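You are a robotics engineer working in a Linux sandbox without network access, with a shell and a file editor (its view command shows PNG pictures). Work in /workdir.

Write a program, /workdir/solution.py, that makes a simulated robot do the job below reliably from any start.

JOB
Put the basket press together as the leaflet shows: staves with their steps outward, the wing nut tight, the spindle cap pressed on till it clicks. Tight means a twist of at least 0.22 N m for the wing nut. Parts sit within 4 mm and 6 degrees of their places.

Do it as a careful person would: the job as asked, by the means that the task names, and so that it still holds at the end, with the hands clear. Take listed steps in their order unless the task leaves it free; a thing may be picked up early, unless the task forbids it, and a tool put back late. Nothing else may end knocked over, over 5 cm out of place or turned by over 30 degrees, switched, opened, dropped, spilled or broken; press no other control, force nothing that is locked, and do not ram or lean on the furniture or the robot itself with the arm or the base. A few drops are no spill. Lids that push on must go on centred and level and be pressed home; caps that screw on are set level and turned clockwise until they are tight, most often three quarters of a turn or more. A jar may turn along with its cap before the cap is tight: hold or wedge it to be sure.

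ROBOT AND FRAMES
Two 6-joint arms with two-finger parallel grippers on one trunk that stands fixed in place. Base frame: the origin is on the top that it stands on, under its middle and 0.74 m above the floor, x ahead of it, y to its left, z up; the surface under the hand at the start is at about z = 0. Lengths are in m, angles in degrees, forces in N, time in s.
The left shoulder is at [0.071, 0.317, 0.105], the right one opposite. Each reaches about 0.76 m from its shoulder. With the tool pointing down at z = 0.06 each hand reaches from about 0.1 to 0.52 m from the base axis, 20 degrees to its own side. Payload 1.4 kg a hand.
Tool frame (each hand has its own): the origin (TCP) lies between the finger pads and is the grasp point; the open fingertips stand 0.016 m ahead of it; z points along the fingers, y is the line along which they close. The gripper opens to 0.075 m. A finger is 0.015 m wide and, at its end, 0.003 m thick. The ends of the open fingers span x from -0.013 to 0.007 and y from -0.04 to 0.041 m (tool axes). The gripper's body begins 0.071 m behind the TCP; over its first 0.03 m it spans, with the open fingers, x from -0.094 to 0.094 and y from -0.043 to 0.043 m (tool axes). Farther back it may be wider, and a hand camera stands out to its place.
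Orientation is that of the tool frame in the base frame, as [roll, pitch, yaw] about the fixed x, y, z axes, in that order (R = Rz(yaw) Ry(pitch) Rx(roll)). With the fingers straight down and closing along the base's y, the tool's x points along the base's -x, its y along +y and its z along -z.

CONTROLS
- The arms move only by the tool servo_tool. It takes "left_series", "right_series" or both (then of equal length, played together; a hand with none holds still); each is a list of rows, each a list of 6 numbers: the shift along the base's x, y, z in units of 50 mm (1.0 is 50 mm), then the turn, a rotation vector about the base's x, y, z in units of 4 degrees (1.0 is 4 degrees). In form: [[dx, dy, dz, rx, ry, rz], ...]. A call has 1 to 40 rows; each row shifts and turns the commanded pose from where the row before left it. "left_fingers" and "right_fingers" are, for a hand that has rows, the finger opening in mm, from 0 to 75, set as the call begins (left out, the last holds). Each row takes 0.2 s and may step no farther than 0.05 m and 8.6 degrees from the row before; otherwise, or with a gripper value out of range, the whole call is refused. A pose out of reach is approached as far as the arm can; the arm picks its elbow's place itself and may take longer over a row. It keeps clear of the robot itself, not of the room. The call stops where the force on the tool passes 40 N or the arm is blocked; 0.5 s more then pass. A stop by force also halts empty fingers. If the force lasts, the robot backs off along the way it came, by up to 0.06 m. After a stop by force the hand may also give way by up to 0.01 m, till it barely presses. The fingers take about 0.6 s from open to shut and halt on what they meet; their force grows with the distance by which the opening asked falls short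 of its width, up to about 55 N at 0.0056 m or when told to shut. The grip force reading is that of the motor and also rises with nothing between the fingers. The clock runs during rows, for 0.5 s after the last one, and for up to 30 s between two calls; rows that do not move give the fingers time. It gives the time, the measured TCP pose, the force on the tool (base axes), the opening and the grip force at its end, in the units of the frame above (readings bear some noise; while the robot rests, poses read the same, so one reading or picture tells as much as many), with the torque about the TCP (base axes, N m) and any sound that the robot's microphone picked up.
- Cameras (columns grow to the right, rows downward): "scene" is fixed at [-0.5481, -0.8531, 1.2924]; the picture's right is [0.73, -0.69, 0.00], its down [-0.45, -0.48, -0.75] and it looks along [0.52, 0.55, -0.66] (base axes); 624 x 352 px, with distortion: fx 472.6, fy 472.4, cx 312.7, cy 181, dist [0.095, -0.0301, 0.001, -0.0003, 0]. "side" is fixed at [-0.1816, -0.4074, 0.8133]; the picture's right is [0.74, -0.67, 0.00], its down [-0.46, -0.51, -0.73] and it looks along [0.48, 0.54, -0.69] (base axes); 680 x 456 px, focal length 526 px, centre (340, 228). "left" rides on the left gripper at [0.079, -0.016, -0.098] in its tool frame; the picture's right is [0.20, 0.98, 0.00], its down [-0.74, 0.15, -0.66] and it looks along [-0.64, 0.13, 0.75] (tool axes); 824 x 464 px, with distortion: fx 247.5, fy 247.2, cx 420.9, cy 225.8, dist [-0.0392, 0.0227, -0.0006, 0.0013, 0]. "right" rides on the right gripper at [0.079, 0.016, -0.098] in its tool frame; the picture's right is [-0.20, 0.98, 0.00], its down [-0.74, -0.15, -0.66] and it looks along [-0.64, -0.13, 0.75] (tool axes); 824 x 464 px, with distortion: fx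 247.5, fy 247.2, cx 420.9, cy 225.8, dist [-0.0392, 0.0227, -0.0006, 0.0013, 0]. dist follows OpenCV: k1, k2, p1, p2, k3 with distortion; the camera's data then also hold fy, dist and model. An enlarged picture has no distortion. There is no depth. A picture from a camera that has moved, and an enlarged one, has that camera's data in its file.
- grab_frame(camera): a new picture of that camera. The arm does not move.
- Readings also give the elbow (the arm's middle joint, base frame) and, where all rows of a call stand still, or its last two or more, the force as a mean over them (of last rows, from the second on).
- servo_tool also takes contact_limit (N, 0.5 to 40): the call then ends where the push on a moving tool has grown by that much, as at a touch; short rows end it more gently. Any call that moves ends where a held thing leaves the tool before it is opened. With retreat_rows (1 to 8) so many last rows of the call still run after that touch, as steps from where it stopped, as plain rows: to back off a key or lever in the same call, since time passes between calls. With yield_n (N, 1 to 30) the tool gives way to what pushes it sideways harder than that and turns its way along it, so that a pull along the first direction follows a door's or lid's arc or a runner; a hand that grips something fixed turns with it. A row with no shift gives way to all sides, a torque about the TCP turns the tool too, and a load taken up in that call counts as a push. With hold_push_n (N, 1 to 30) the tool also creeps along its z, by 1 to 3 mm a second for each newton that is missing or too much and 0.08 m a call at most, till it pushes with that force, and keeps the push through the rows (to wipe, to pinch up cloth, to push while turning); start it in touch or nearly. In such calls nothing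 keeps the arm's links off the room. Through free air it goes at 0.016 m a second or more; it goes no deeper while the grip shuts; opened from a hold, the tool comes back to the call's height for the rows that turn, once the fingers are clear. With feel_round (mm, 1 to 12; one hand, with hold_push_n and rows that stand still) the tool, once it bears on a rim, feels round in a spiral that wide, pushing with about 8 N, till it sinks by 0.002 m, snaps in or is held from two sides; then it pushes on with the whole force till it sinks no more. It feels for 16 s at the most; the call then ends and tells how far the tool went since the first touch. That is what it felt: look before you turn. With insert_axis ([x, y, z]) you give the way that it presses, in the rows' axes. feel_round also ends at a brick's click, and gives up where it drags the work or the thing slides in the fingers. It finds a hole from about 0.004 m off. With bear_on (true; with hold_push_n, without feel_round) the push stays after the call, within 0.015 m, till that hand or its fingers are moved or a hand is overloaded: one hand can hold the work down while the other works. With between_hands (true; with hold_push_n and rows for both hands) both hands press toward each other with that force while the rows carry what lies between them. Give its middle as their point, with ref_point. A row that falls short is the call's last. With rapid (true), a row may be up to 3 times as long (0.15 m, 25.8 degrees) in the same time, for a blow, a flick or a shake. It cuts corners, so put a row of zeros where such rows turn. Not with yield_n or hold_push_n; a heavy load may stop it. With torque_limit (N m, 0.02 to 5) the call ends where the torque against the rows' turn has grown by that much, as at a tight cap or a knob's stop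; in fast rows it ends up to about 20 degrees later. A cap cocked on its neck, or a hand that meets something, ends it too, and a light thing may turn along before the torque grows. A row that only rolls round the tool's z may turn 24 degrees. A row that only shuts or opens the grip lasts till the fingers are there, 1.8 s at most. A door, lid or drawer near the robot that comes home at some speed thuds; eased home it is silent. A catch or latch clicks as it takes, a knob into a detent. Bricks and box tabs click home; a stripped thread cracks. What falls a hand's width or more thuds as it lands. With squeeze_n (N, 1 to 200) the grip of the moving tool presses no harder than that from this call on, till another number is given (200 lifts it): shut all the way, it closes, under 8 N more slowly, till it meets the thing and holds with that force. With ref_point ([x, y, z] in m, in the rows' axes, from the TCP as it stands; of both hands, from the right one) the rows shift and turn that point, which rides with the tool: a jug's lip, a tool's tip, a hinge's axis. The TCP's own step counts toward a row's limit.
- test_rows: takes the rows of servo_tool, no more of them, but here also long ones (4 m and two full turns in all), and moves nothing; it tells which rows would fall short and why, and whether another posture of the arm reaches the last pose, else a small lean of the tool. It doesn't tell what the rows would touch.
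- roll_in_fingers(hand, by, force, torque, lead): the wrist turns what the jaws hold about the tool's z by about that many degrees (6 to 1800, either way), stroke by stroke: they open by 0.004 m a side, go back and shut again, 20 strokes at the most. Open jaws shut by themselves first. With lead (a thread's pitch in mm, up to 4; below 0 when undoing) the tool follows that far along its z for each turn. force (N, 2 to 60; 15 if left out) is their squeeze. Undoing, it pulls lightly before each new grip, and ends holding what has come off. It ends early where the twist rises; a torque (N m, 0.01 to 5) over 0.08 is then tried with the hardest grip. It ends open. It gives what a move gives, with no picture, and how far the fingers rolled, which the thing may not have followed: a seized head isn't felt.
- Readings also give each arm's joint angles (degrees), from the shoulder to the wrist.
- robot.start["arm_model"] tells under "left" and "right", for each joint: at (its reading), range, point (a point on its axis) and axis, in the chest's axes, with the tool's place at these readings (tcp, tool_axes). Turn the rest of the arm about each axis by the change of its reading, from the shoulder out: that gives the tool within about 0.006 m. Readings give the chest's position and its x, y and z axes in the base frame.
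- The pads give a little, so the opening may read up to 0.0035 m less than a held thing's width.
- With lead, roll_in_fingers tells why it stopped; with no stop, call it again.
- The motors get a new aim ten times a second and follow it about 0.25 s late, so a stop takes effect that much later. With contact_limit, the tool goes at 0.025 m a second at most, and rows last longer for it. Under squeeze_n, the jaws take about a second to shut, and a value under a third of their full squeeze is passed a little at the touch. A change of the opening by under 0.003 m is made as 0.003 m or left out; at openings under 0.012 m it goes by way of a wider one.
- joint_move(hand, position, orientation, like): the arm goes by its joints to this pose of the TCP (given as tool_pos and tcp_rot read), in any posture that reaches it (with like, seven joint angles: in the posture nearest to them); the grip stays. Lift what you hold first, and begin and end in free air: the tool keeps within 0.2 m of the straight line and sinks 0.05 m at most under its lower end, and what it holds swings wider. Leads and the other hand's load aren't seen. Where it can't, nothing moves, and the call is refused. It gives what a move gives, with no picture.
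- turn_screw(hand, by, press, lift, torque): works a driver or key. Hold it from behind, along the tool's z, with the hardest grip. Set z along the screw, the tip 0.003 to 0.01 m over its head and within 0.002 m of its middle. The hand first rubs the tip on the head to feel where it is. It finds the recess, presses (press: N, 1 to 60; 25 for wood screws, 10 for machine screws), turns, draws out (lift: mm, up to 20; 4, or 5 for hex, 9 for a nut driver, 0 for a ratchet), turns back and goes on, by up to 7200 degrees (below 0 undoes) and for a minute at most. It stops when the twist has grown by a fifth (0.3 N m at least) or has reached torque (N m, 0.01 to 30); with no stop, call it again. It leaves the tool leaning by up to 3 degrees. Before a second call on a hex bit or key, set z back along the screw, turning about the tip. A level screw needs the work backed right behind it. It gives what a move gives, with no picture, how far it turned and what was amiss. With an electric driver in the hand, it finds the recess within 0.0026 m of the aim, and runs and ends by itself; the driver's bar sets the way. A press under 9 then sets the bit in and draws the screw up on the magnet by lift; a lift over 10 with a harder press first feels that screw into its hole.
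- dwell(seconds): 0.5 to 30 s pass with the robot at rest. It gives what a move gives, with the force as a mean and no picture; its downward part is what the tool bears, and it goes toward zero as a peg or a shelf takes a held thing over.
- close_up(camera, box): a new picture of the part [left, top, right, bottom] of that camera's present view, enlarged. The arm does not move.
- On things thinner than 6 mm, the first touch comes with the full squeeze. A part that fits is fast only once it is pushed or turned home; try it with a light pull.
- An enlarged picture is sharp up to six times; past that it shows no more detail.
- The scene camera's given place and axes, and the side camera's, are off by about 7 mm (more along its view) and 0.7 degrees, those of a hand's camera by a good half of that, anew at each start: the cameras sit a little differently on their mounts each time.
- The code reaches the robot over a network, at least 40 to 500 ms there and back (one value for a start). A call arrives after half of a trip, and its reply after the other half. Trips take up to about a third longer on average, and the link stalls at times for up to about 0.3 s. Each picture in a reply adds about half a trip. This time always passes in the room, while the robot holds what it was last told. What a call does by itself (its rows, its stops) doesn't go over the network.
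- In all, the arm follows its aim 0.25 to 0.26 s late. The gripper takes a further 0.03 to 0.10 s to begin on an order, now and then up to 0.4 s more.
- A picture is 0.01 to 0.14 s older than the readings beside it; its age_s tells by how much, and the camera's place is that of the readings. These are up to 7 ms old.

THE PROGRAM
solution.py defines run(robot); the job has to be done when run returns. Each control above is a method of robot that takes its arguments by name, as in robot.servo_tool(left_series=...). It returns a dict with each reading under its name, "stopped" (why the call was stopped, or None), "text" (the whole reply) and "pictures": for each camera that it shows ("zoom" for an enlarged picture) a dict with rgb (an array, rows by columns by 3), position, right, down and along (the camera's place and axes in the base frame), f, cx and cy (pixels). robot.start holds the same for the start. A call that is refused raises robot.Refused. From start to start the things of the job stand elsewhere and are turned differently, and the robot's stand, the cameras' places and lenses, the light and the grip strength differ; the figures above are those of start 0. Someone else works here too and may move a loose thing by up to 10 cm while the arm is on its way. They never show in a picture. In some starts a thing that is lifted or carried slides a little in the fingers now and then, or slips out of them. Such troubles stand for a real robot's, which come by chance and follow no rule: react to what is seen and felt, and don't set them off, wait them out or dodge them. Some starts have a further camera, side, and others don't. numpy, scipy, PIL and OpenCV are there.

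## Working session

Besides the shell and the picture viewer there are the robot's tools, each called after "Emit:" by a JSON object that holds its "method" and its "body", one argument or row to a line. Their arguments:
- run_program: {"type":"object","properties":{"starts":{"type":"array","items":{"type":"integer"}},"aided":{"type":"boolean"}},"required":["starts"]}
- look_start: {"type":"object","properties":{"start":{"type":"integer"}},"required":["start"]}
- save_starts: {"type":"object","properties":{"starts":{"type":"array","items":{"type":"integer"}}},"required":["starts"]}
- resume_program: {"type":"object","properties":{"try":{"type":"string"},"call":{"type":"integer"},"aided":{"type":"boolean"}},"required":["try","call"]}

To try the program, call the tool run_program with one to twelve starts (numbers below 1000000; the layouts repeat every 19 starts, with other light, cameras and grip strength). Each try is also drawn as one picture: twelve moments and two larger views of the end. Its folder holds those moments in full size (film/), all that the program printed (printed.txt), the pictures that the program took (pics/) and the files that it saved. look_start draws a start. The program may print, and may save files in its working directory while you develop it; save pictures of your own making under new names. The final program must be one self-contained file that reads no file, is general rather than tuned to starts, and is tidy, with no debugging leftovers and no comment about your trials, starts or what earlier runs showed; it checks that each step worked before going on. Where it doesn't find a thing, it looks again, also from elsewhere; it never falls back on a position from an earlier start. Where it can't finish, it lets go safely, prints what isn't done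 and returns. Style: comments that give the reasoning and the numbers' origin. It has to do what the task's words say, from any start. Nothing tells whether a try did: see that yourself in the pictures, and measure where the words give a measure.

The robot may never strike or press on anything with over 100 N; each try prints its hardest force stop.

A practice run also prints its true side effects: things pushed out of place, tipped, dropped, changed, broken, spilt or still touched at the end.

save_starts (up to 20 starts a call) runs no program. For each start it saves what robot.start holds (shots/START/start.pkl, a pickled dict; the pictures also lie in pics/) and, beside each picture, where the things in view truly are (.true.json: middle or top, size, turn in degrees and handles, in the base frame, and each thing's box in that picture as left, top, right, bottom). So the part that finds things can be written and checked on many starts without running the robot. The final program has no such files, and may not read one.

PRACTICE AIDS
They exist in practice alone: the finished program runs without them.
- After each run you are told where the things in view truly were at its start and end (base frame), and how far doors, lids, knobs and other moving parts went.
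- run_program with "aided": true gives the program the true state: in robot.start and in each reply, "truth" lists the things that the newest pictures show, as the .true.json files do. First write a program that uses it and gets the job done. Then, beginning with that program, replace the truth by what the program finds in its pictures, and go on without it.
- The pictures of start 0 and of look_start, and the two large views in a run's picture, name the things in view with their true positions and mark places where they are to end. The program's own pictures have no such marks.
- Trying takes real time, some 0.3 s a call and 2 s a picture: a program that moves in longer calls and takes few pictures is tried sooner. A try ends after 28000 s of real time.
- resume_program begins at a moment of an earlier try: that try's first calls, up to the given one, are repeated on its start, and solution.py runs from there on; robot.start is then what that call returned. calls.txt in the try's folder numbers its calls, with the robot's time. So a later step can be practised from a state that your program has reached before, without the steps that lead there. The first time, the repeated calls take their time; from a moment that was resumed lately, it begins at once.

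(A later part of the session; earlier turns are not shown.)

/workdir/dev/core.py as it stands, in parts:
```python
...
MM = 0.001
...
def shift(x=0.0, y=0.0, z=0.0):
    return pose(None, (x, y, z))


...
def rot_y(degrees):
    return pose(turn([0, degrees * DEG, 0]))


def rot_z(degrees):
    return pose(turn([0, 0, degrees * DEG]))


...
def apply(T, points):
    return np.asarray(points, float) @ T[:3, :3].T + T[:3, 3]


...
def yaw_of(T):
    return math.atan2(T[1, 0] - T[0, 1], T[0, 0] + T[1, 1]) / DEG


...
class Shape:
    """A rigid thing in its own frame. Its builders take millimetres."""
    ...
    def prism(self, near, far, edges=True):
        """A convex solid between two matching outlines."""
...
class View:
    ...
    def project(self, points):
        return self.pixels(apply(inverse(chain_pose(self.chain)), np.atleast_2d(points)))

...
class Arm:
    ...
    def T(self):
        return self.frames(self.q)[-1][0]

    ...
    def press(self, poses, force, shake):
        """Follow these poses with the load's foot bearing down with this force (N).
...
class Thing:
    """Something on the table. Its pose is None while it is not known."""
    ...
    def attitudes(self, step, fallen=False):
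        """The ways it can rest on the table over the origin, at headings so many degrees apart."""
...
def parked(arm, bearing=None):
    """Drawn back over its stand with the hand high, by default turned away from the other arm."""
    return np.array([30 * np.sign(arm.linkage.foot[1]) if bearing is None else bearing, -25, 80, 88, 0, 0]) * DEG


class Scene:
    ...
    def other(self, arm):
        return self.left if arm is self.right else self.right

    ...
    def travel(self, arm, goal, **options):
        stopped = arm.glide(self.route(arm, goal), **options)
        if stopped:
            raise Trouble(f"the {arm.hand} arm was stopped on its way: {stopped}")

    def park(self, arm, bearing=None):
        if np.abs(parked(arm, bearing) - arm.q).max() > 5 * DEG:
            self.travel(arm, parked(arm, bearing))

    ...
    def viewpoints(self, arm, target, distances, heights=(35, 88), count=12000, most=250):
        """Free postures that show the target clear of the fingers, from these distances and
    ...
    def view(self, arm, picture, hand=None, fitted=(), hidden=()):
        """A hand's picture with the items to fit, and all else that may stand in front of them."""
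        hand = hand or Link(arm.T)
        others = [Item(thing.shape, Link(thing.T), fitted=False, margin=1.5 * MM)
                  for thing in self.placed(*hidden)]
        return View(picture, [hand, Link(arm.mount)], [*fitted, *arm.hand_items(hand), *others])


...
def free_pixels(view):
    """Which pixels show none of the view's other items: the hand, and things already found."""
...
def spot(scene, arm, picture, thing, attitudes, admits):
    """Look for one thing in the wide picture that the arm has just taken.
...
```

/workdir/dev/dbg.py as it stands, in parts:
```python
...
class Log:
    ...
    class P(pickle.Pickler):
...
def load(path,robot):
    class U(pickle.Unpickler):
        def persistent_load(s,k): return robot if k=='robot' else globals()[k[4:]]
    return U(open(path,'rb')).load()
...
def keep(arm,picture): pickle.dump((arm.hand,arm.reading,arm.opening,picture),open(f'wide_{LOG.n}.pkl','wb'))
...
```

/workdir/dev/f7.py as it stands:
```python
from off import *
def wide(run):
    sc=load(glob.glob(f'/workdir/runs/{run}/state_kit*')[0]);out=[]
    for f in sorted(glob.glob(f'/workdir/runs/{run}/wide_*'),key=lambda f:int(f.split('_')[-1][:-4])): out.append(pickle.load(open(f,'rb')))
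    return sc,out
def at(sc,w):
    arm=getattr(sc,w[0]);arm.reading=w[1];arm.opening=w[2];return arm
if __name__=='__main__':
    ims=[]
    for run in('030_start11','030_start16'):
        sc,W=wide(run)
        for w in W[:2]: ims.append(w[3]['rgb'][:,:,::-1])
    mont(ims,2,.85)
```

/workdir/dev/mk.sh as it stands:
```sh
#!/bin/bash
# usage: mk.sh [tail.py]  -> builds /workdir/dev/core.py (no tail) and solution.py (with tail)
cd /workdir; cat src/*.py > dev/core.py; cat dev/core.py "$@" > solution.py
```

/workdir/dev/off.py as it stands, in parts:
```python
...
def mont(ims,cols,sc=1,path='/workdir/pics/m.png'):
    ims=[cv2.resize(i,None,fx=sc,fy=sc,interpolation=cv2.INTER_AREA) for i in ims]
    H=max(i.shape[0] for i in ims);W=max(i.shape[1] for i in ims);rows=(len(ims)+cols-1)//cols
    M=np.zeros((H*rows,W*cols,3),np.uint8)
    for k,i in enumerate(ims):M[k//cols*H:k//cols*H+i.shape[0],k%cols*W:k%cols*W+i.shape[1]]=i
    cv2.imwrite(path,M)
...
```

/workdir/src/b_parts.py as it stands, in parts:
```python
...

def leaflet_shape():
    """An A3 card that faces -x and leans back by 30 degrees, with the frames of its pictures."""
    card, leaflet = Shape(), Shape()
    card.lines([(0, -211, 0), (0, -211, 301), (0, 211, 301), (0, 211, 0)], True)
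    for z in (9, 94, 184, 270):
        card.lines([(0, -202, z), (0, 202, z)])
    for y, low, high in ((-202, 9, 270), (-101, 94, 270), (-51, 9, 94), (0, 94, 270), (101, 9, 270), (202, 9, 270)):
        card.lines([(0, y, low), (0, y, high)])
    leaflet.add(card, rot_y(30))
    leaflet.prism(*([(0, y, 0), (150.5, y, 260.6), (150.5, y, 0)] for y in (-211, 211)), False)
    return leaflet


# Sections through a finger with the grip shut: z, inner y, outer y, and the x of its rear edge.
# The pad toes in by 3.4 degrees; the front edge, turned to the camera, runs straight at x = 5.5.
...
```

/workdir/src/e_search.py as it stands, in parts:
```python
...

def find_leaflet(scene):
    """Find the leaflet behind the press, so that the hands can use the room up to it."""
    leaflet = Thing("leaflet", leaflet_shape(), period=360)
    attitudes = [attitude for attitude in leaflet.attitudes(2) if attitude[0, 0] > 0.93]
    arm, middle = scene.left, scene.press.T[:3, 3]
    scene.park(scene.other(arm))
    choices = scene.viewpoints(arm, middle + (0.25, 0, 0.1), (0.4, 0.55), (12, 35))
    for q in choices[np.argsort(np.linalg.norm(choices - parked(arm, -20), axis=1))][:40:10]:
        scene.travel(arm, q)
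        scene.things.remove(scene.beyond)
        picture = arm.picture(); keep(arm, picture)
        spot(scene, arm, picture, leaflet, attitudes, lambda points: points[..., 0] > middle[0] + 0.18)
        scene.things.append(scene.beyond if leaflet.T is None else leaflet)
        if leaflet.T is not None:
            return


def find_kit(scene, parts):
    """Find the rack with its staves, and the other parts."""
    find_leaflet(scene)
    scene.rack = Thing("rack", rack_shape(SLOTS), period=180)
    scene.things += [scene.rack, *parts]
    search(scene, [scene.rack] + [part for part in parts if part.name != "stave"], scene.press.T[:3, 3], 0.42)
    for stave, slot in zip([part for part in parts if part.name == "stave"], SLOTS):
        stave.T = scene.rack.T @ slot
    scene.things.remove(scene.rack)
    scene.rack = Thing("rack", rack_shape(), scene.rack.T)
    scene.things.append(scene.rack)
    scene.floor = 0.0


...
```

```bash
cd /workdir/dev; ./mk.sh dev/dbg.py; cat > f12.py <<'E'
from f7 import *
ims=[]
for run in('030_start11','030_start16','030_start1'):
    sc,W=wide(run)
    for w in W[:2]: ims.append(w[3]['rgb'][:,:,::-1])
mont(ims,2,.8)
E
python3 f12.py; cat ../shots/0/pics/*scene*.true.json | python3 -c "
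import json,sys
d=json.load(sys.stdin)
for t in (d if isinstance(d,list) else d.get('things',d)): print(t)
" | cut -c1-260
```

```text
{'name': 'drain plate', 'centre': [0.245, -0.156, 0.011], 'size': [0.073, 0.073, 0.022], 'yaw': -74.0, 'tilt': 0, 'foot_top_z': [0.0, 0.022], 'box': [327, 250, 343, 268]}
{'name': 'beech stave', 'centre': [0.415, 0.46, 0.053], 'size': [0.031, 0.016, 0.095], 'yaw': 80.0, 'tilt': 1, 'foot_top_z': [0.006, 0.101], 'box': [260, 135, 267, 155]}
{'name': 'beech stave', 'centre': [0.405, 0.399, 0.053], 'size': [0.031, 0.016, 0.095], 'yaw': 80.0, 'tilt': 1, 'foot_top_z': [0.006, 0.101], 'box': [267, 143, 274, 162]}
{'name': 'beech stave', 'centre': [0.394, 0.337, 0.053], 'size': [0.031, 0.016, 0.095], 'yaw': 80.0, 'tilt': 1, 'foot_top_z': [0.006, 0.101], 'box': [274, 151, 282, 170]}
{'name': 'beech stave', 'centre': [0.384, 0.276, 0.053], 'size': [0.031, 0.016, 0.095], 'yaw': 80.0, 'tilt': 1, 'foot_top_z': [0.006, 0.101], 'box': [283, 159, 289, 179]}
{'name': 'beech stave', 'centre': [0.491, 0.447, 0.053], 'size': [0.031, 0.016, 0.095], 'yaw': -100.0, 'tilt': 1, 'foot_top_z': [0.006, 0.101], 'box': [274, 131, 282, 149]}
{'name': 'beech stave', 'centre': [0.48, 0.386, 0.053], 'size': [0.031, 0.016, 0.095], 'yaw': -100.0, 'tilt': 1, 'foot_top_z': [0.006, 0.101], 'box': [282, 138, 289, 157]}
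{'name': 'beech stave', 'centre': [0.47, 0.325, 0.053], 'size': [0.031, 0.016, 0.095], 'yaw': -100.0, 'tilt': 1, 'foot_top_z': [0.006, 0.101], 'box': [290, 145, 296, 164]}
{'name': 'beech stave', 'centre': [0.46, 0.264, 0.053], 'size': [0.031, 0.016, 0.095], 'yaw': -100.0, 'tilt': 1, 'foot_top_z': [0.006, 0.101], 'box': [298, 153, 305, 172]}
{'name': 'wide hoop', 'centre': [0.225, 0.007, 0.007], 'size': [0.163, 0.119, 0.014], 'yaw': -78.0, 'tilt': 0, 'foot_top_z': [0.0, 0.014], 'box': [283, 222, 321, 249]}
{'name': 'narrow hoop', 'centre': [0.404, -0.023, 0.007], 'size': [0.154, 0.11, 0.014], 'yaw': -82.0, 'tilt': 0, 'foot_top_z': [0.0, 0.014], 'box': [325, 204, 353, 227]}
{'name': 'press plate', 'centre': [0.478, -0.221, 0.044], 'size': [0.077, 0.077, 0.088], 'yaw': -120.0, 'tilt': 0, 'foot_top_z': [0.0, 0.088], 'box': [384, 218, 407, 244]}
{'name': 'thrust collar', 'centre': [0.322, 0.299, 0.005], 'size': [0.033, 0.033, 0.01], 'yaw': -67.0, 'tilt': 0, 'foot_top_z': [0.0, 0.01], 'box': [266, 180, 275, 188]}
{'name': 'wing nut', 'centre': [0.24, 0.42, 0.013], 'size': [0.058, 0.024, 0.025], 'yaw': -96.0, 'tilt': 0, 'foot_top_z': [0.0, 0.025], 'box': [231, 171, 241, 182]}
{'name': 'spindle cap', 'centre': [0.337, 0.44, 0.011], 'size': [0.018, 0.018, 0.021], 'yaw': -69.0, 'tilt': 0, 'foot_top_z': [0.0, 0.021], 'box': [250, 162, 254, 168]}
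{'name': 'tea light', 'centre': [0.41, -0.59, 0.028], 'size': [0.038, 0.038, 0.015], 'yaw': 114.0, 'tilt': 0, 'foot_top_z': [0.02, 0.035], 'box': [470, 301, 484, 314]}
```

View /workdir/pics/m.png

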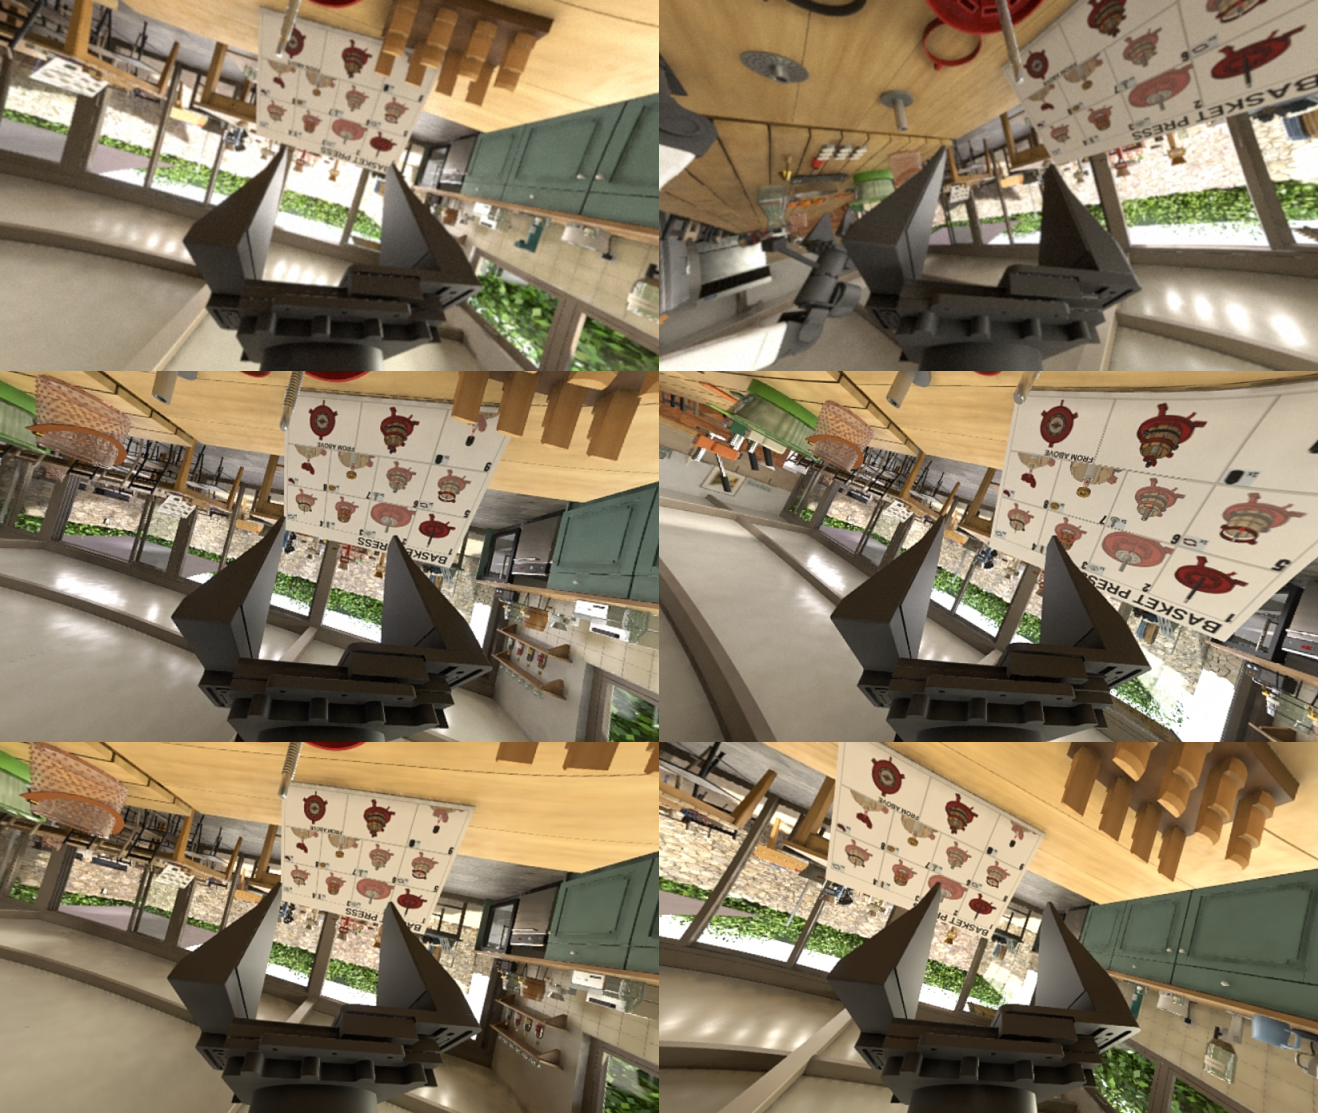

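View /workdir/start0/pics/000_scene.png

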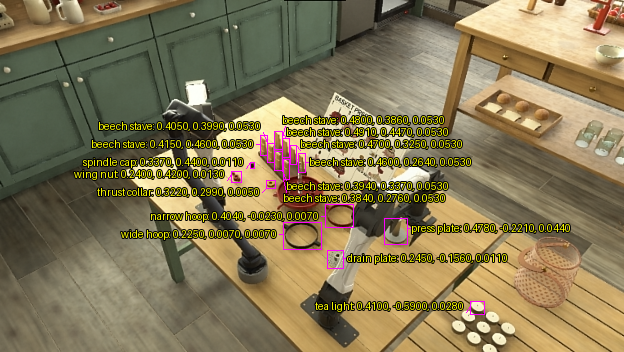

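```bash
cd /workdir/dev; cat f8.py; cat > f13.py <<'E'
from f7 import *
core.show=show
sc,W=wide('030_start1');sc.things=[t for t in sc.things if t.name in('press','arm stand','camera mast')];P=sc.press.T[:3,3]
ims=[]
for w in W[:2]:
    arm=at(sc,w);L=Thing('leaflet',leaflet_shape(),period=360);arm.picture=lambda *a,**k:w[3]
    spot(sc,arm,w[3],L,[a for a in L.attitudes(2) if a[0,0]>.93],lambda p:p[...,0]>P[0]+.18)
    print(L.T)
    v=sc.view(arm,w[3]);u,h=np.meshgrid(np.arange(230,-230,-.7),np.arange(320,-20,-.7))
    pts=apply(L.T@rot_y(30),np.c_[0*u.ravel(),u.ravel(),h.ravel()]*MM)
    im=cv2.remap(w[3]['rgb'][:,:,::-1].copy(),v.project(pts).reshape(*u.shape,2).astype(np.float32),None,cv2.INTER_CUBIC)
    for y in range(-200,201,50):
        for z in range(0,301,50): cv2.circle(im,(int((230-y)/.7),int((320-z)/.7)),2,(255,0,0),-1)
    ims.append(im)
mont(ims,2)
E
python3 f13.py
```

```text
from f7 import *
def rect(sc,w,T,sc_=1.6):
    arm=at(sc,w);v=View(w[3],[Link(arm.T),Link(arm.mount)])
    s,y=np.meshgrid(np.arange(320,-40,-1/sc_),np.arange(260,-260,-1/sc_),indexing='ij')
    P=np.stack([s*math.sin(20*DEG),y,s*math.cos(20*DEG)],-1)*MM
    a=v.project(apply(T,P.reshape(-1,3))).reshape(*s.shape,2).astype(np.float32)
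    im=cv2.remap(w[3]['rgb'][:,:,::-1],a,None,cv2.INTER_CUBIC)
    for yy in range(-250,251,50): cv2.line(im,(int((260-yy)*sc_),0),(int((260-yy)*sc_),10),(255,0,0),1);cv2.putText(im,str(yy),(int((260-yy)*sc_),22),0,.4,(255,0,0))
    for ss in range(0,301,50): cv2.line(im,(0,int((320-ss)*sc_)),(10,int((320-ss)*sc_)),(255,0,0),1);cv2.putText(im,str(ss),(10,int((320-ss)*sc_)),0,.4,(255,0,0))
    return im
if __name__=='__main__':
    sc,W=wide('030_start1');T=[t for t in sc.things if t.name=='leaflet'][0].T;ims=[rect(sc,W[1],T),rect(sc,W[0],T)]
    sc,W=wide('030_start16');T=shift(.6117,.2266)@shift(-.095);ims+=[rect(sc,W[0],T),rect(sc,W[1],T)]
    mont(ims,2,.9)
  spot leaflet 0.41 3890 [654.67 195.01 132.26] -3 1 True
[[ 1.    0.06  0.    0.58]
 [-0.06  1.    0.    0.2 ]
 [ 0.    0.    1.    0.  ]
 [ 0.    0.    0.    1.  ]]
  spot leaflet 0.44 3930 [653.51 196.71 133.5 ] -3 1 True
[[ 1.    0.06  0.    0.58]
 [-0.06  1.    0.    0.2 ]
 [ 0.    0.    1.    0.  ]
 [ 0.    0.    0.    1.  ]]
```

View /workdir/pics/m.png

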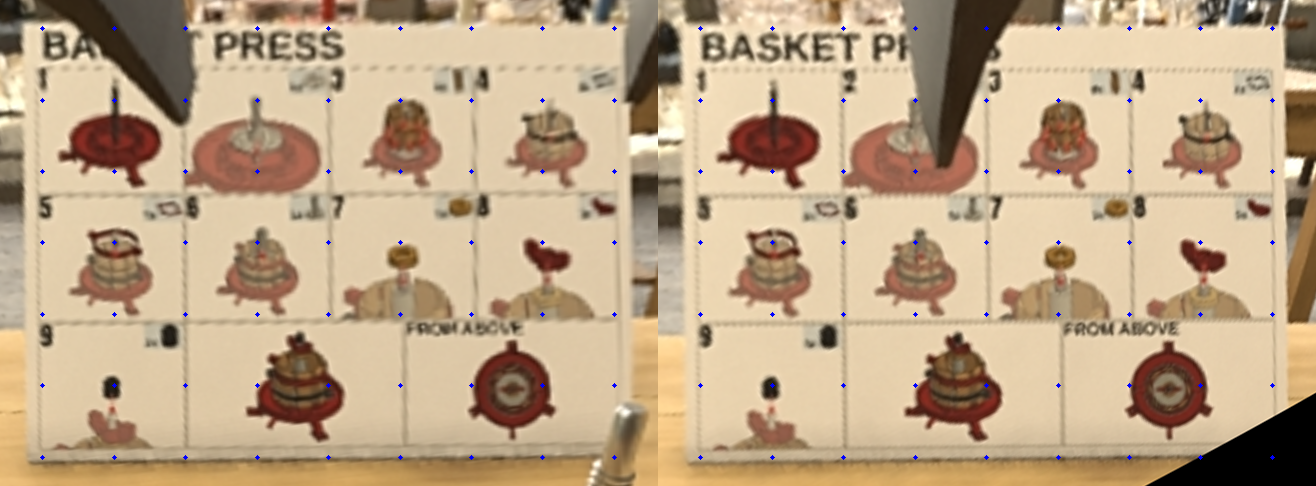

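```bash
cd /workdir; python3 - <<'E'
import re
p='src/b_parts.py';s=open(p).read()
a=s.index('def leaflet_shape');b=s.index('# Sections through a finger')
s=s[:a]+'''# The leaflet is an A3 card that faces -x and leans back by 30 degrees. Its title and drawings,
# as ovals: the middle across and up the card, the half width and height, and how dark they are.
DRAWINGS = [(97, 288, 106, 9, 0.6), (150, 221, 33, 21, 1), (52, 209, 46, 24, 0.5), (-55, 222, 22, 27, 0.6),
            (-155, 220, 23, 22, 0.5), (150, 131, 24, 27, 0.6), (47, 129, 23, 24, 0.45), (-50, 111, 35, 14, 0.35),
            (-52, 139, 11, 11, 0.7), (-153, 141, 15, 11, 1), (-155, 106, 32, 12, 0.3), (152, 18, 20, 12, 0.4),
            (20, 45, 28, 32, 1), (-129, 47, 27, 29, 1)]


def leaflet_shape():
    """The card and its prop, with 5 mm to spare."""
    leaflet = Shape()
    leaflet.prism(*([(-5, y, 0), (148, y, 266), (170, y, 0)] for y in (-216, 216)), False)
    return leaflet


'''+s[b:]
open(p,'w').write(s)
p='src/e_search.py';s=open(p).read()
a=s.index('def find_leaflet');b=s.index('def find_kit')
s=s[:a]+'''def match_leaflet(view, cards):
    """How like the leaflet a picture looks at each pose, slid across by up to 20 cm in steps of 5 mm."""
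    up, across = np.meshgrid(np.arange(5, 300, 5), np.arange(-405, 410, 5), indexing="ij")
    pattern = -sum(dark * (np.hypot((across - y) / wide, (up - z) / high) < 1) for y, z, wide, high, dark in DRAWINGS)
    pattern = cv2.GaussianBlur(pattern.astype(np.float32), (0, 0), 0.8)[:, 40:-40]
    points = apply(rot_y(30), np.c_[0 * up.ravel(), across.ravel(), up.ravel()] * MM)
    green = np.where(free_pixels(view), view.image[..., 1], np.nan)
    scores = []
    for T in cards:
        at = view.project(apply(T, points)).reshape(*up.shape, 2).astype(np.float32)
        strip = cv2.remap(green, at, None, cv2.INTER_LINEAR, borderValue=np.nan)
        # What is out of sight passes for blank card.
        strip[np.isnan(strip)] = np.nanpercentile(np.r_[strip.ravel(), 0], 65)
        scores.append(cv2.matchTemplate(strip, pattern, cv2.TM_CCOEFF_NORMED)[0])
    return np.array(scores)


def find_leaflet(scene):
    """Find the leaflet behind the press, so that the hands can use the room up to it."""
    arm, middle = scene.left, scene.press.T[:3, 3]
    cards = [shift(*middle) @ rot_z(yaw) @ shift(x) for yaw in range(-20, 21, 2) for x in np.arange(0.11, 0.36, 0.005)]
    scene.park(scene.other(arm))
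    choices = scene.viewpoints(arm, middle + (0.25, 0, 0.1), (0.4, 0.55), (12, 35))
    scores = []
    for q in choices[np.argsort(np.linalg.norm(choices - parked(arm, -20), axis=1))][:50:10]:
        with contextlib.suppress(Trouble):
            scene.travel(arm, q)
        picture = arm.picture(); keep(arm, picture)
        scores.append(match_leaflet(scene.view(arm, picture, hidden=[scene.beyond]), cards))
        likeness = np.mean(scores, axis=0)
        card, slide = np.unravel_index(likeness.argmax(), likeness.shape)
        T = cards[card] @ shift(y=(slide - 40) * 5 * MM)
        print("  leaflet", round(likeness.max(), 2), T[:2, 3] / MM, round(yaw_of(T)))
        if len(scores) > 1 and likeness.max() > 0.4:
            scene.things.remove(scene.beyond)
            scene.things.append(Thing("leaflet", leaflet_shape(), T))
            return


'''+s[b:]
open(p,'w').write(s)
E
dev/mk.sh dev/dbg.py; cd dev; cat > f11.py <<'E'
from f7 import *
for run in sys.argv[1:]:
    sc,W=wide(run);sc.things=[t for t in sc.things if t.name in('press','arm stand','camera mast')];P=sc.press.T[:3,3]
    cards = [shift(*P) @ rot_z(yaw) @ shift(x) for yaw in range(-20, 21, 2) for x in np.arange(0.11, 0.36, 0.005)]
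    for w in W[:6]:
        arm=at(sc,w);cam=(arm.T@arm.mount)[None];v=sc.view(arm,w[3]);t0=time.time()
        l=match_leaflet(v,cards);c,s=np.unravel_index(l.argmax(),l.shape);T=cards[c]@shift(y=(s-40)*.005)
        far=np.abs(np.arange(l.shape[1])-s)>8
        print(run,round(cam[0,2,2],2),round(l.max(),2),round(l[:,far].max(),2),T[:2,3]/MM,round(yaw_of(T)),round(time.time()-t0,1))
E
python3 f11.py 030_start1 030_start11 030_start16
```

```text
030_start1 -0.03 0.82 0.72 [581.02 200.57] -4 1.3
030_start1 -0.12 0.82 0.71 [586.   200.22] -4 1.3
030_start1 -0.88 0.79 0.69 [581.02 200.57] -4 1.2
030_start1 -0.99 0.33 0.32 [573.65 198.89] -2 1.2
030_start1 -0.97 0.24 0.21 [386.78 358.25] 20 1.2
030_start1 -0.97 0.19 0.16 [730.31 116.14] 20 1.2
030_start11 0.03 0.73 0.62 [548.14 217.3 ] 4 1.4
030_start11 -0.06 0.81 0.7 [553.13 217.64] 4 1.3
030_start11 0.02 0.76 0.62 [546.32 219.13] 6 1.5
030_start11 -0.17 0.69 0.52 [548.14 217.3 ] 4 1.4
030_start11 -0.88 0.74 0.59 [548.14 217.3 ] 4 1.4
030_start11 -0.97 0.4 0.39 [554.72 225.58] 2 1.2
030_start16 -0.03 0.8 0.62 [516.19 238.7 ] -2 1.4
030_start16 -0.06 0.8 0.58 [513.15 239.52] 0 1.3
030_start16 0.12 0.74 0.6 [521.19 238.53] -2 1.3
030_start16 -0.26 0.62 0.49 [519.73 242.76] -4 1.3
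030_start16 -0.83 0.26 0.22 [442.79 -23.44] -18 1.4
030_start16 -0.86 0.56 0.52 [515.09 248.1 ] -4 1.3
```

```bash
cd /workdir; sed -i 's/likeness.max() > 0.4:/likeness.max() > 0.5:/; s/^        if len(scores) > 1 and likeness/        # The true place scores 0.6 to 0.8, any other under 0.3.\n&/' src/e_search.py; sed -i "s/print('\\\\n'\*700,/print(' '*2500,/" dev/dbg.py; grep -n "def finish" dev/dbg.py; dev/mk.sh dev/dbg.py; python3 -m pyflakes solution.py 2>&1 | head; python3 -c "import ast;ast.parse(open('solution.py').read())"
```

```text
96:def finish(): print(' '*2500,f'{LOG.t:.0f}s cpu {time.process_time():.0f}',NOTES[:8])
python3.13: No module named pyflakes
```

Emit:
{"method": "run_program", "body": {
  "starts": [0,11,16],
  "aided": true
}}

```text
start 0: the program ran to its end; ended at 2802 s after 1233 calls; force stops 0; side effects: none; picture: runs/031_start0/film.png
truly, at the start (base frame, m): drain plate middle [0.245, -0.156, 0.011], turned -74.0 degrees; beech stave middle [0.415, 0.46, 0.053], turned 80.0 degrees; beech stave middle [0.405, 0.399, 0.053], turned 80.0 degrees; beech stave middle [0.394, 0.337, 0.053], turned 80.0 degrees; beech stave middle [0.384, 0.276, 0.053], turned 80.0 degrees; beech stave middle [0.491, 0.447, 0.053], turned -100.0 degrees; beech stave middle [0.48, 0.386, 0.053], turned -100.0 degrees; beech stave middle [0.47, 0.325, 0.053], turned -100.0 degrees; beech stave middle [0.46, 0.264, 0.053], turned -100.0 degrees; wide hoop middle [0.225, 0.007, 0.007], turned -78.0 degrees; narrow hoop middle [0.404, -0.023, 0.007], turned -82.0 degrees; press plate middle [0.478, -0.221, 0.044], turned -120.0 degrees; thrust collar middle [0.322, 0.299, 0.005], turned -67.0 degrees; wing nut middle [0.24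, 0.42, 0.013], turned -96.0 degrees; spindle cap middle [0.337, 0.44, 0.011], turned -69.0 degrees; tea light middle [0.41, -0.59, 0.028], turned 114.0 degrees
truly, at the end (base frame, m): drain plate middle [0.35, 0.15, 0.047], turned 87.0 degrees; beech stave middle [0.313, 0.187, 0.083], turned 45.0 degrees; beech stave middle [0.35, 0.203, 0.083], turned 0.0 degrees; beech stave middle [0.387, 0.187, 0.083], turned -45.0 degrees; beech stave middle [0.402, 0.15, 0.084], turned -91.0 degrees; beech stave middle [0.298, 0.15, 0.084], turned 90.0 degrees; beech stave middle [0.386, 0.114, 0.084], turned -135.0 degrees; beech stave middle [0.35, 0.099, 0.084], turned -180.0 degrees; beech stave middle [0.314, 0.114, 0.084], turned 135.0 degrees; wide hoop middle [0.349, 0.151, 0.075], turned -89.0 degrees; narrow hoop middle [0.35, 0.152, 0.111], turned -90.0 degrees; press plate middle [0.35, 0.151, 0.102], turned -23.0 degrees; thrust collar middle [0.351, 0.15, 0.151], turned -59.0 degrees; wing nut middle [0.35, 0.15, 0.168], turned 140.0 degrees; spindle cap middle [0.35, 0.15, 0.189], turned -67.0 degrees; tea light middle [0.31, -0.59, 0.028], turned 153.0 degrees
                                                                                                                                                                                                                                                                                                                                                                                                                                                                                                                                                                                                                                                                                                                                                                                                                                                                                                                                                                                                                                                                                                                                                                                                                                                   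                                                                                                                                                                                                                                                                                                                                                                                                                                                                                                                                                                                                                                                                                                                                                                                                                                                                                                                                                                                                                                                                                                                                                                                                                                                 2802s cpu 200 ['158:stave is not where it was', '632:press plate does not go down to its seat']

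start 11: the program ran to its end; ended at 1227 s after 514 calls; force stops 0; side effects: none; picture: runs/031_start11/film.png
truly, at the start (base frame, m): drain plate middle [0.193, -0.228, 0.011], turned -101.0 degrees; beech stave middle [0.399, 0.476, 0.053], turned 93.0 degrees; beech stave middle [0.402, 0.414, 0.053], turned 93.0 degrees; beech stave middle [0.405, 0.352, 0.053], turned 93.0 degrees; beech stave middle [0.408, 0.29, 0.053], turned 93.0 degrees; beech stave middle [0.476, 0.48, 0.053], turned -87.0 degrees; beech stave middle [0.478, 0.418, 0.053], turned -87.0 degrees; beech stave middle [0.481, 0.356, 0.053], turned -87.0 degrees; beech stave middle [0.484, 0.294, 0.053], turned -87.0 degrees; wide hoop middle [0.206, 0.0, 0.007], turned -111.0 degrees; narrow hoop middle [0.413, 0.001, 0.007], turned -82.0 degrees; press plate middle [0.405, -0.236, 0.044], turned -112.0 degrees; thrust collar middle [0.157, 0.258, 0.005], turned -110.0 degrees; wing nut middle [0.172, 0.408, 0.013], turned -108.0 degrees; spindle cap middle [0.244, 0.437, 0.011], turned -100.0 degrees; tea light middle [0.41, -0.59, 0.028], turned 114.0 degrees
truly, at the end (base frame, m): drain plate middle [0.35, 0.15, 0.047], turned 60.0 degrees; beech stave middle [0.335, 0.475, 0.007], turned 81.0 degrees; beech stave middle [0.387, 0.187, 0.084], turned -45.0 degrees; beech stave middle [0.35, 0.202, 0.084], turned 0.0 degrees; beech stave middle [0.314, 0.113, 0.084], turned 135.0 degrees; beech stave middle [0.35, 0.098, 0.084], turned -180.0 degrees; beech stave middle [0.298, 0.15, 0.084], turned 90.0 degrees; beech stave middle [0.481, 0.356, 0.053], turned -87.0 degrees; beech stave middle [0.484, 0.294, 0.053], turned -87.0 degrees; wide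 hoop middle [0.206, 0.0, 0.007], turned -111.0 degrees; narrow hoop middle [0.413, 0.001, 0.007], turned -82.0 degrees; press plate middle [0.405, -0.236, 0.044], turned -112.0 degrees; thrust collar middle [0.157, 0.258, 0.005], turned -110.0 degrees; wing nut middle [0.172, 0.408, 0.013], turned -108.0 degrees; spindle cap middle [0.244, 0.437, 0.011], turned -100.0 degrees; tea light middle [0.31, -0.59, 0.028], turned 153.0 degrees
                                                                                                                                                                                                                                                                                                                                                                                                                                                                                                                                                                                                                                                                                                                                                                                                                                                                                                                                                                                                                                                                                                                                                                                                                                                                                                                                                                                                                                                                                                                                                                                                                                                                                                                                                                                                                                                                                                                                                                                                                                       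                                                                                                                                                                                                            1227s cpu 153 ['285:stave cannot be made out in the fingers', '321:stave is not where it was', '400:stave cannot be lined up', '512:and can take the stave to its seat', '514:and can take the stave to its seat', '514:and can take the stave to its seat', '514:and can take the stave to its seat', '514:and can take the stave to its seat']

start 16: the program ran to its end; ended at 1636 s after 672 calls; force stops 0; side effects: none; picture: runs/031_start16/film.png
truly, at the start (base frame, m): drain plate middle [0.237, -0.165, 0.011], turned -112.0 degrees; beech stave middle [0.403, 0.535, 0.053], turned 75.0 degrees; beech stave middle [0.387, 0.475, 0.053], turned 75.0 degrees; beech stave middle [0.371, 0.415, 0.053], turned 75.0 degrees; beech stave middle [0.355, 0.355, 0.053], turned 75.0 degrees; beech stave middle [0.477, 0.516, 0.053], turned -105.0 degrees; beech stave middle [0.461, 0.456, 0.053], turned -105.0 degrees; beech stave middle [0.445, 0.396, 0.053], turned -105.0 degrees; beech stave middle [0.43, 0.336, 0.053], turned -105.0 degrees; wide hoop middle [0.171, 0.014, 0.007], turned -116.0 degrees; narrow hoop middle [0.424, -0.016, 0.007], turned -91.0 degrees; press plate middle [0.466, -0.198, 0.044], turned -89.0 degrees; thrust collar middle [0.275, 0.33, 0.005], turned -117.0 degrees; wing nut middle [0.151, 0.315, 0.013], turned -59.0 degrees; spindle cap middle [0.215, 0.526, 0.011], turned -102.0 degrees; tea light middle [0.41, -0.59, 0.028], turned 114.0 degrees
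truly, at the end (base frame, m): drain plate middle [0.35, 0.15, 0.047], turned -53.0 degrees; beech stave middle [0.35, 0.202, 0.084], turned 0.0 degrees; beech stave middle [0.297, 0.15, 0.083], turned 90.0 degrees; beech stave middle [0.402, 0.15, 0.084], turned -90.0 degrees; beech stave middle [0.387, 0.187, 0.084], turned -44.0 degrees; beech stave middle [0.387, 0.113, 0.083], turned -135.0 degrees; beech stave middle [0.407, 0.359, 0.028], turned 124.0 degrees; beech stave middle [0.35, 0.098, 0.084], turned -180.0 degrees; beech stave middle [0.313, 0.113, 0.083], turned 135.0 degrees; wide hoop middle [0.171, 0.014, 0.007], turned -116.0 degrees; narrow hoop middle [0.424, -0.016, 0.007], turned -91.0 degrees; press plate middle [0.466, -0.198, 0.044], turned -89.0 degrees; thrust collar middle [0.275, 0.33, 0.005], turned -117.0 degrees; wing nut middle [0.151, 0.315, 0.013], turned -59.0 degrees; spindle cap middle [0.215, 0.526, 0.011], turned -102.0 degrees; tea light middle [0.31, -0.59, 0.028], turned 153.0 degrees
                                                                                                                                                                                                                                                                                                                                                                                                                                                                                                                                                                                                                                                                                                                                                                                                                                                                                                                                                                                                                                                                                                                                                                                                                                                                                                                                                                                                       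                                                                                                                                                                                                                                                                                                                                                                                                                                                                                                                                                                                                                                                                                                                                                                                                                                                  1636s cpu 515 ['218:stave slipped in the fingers', '324:stave slipped in the fingers', '377:stave is not where it was', '503:stave is not where it was', '651:fingers did not close on the stave: the widt', '670:and can take the stave to its seat', '672:and can take the stave to its seat', '672:and can take the stave to its seat']
```

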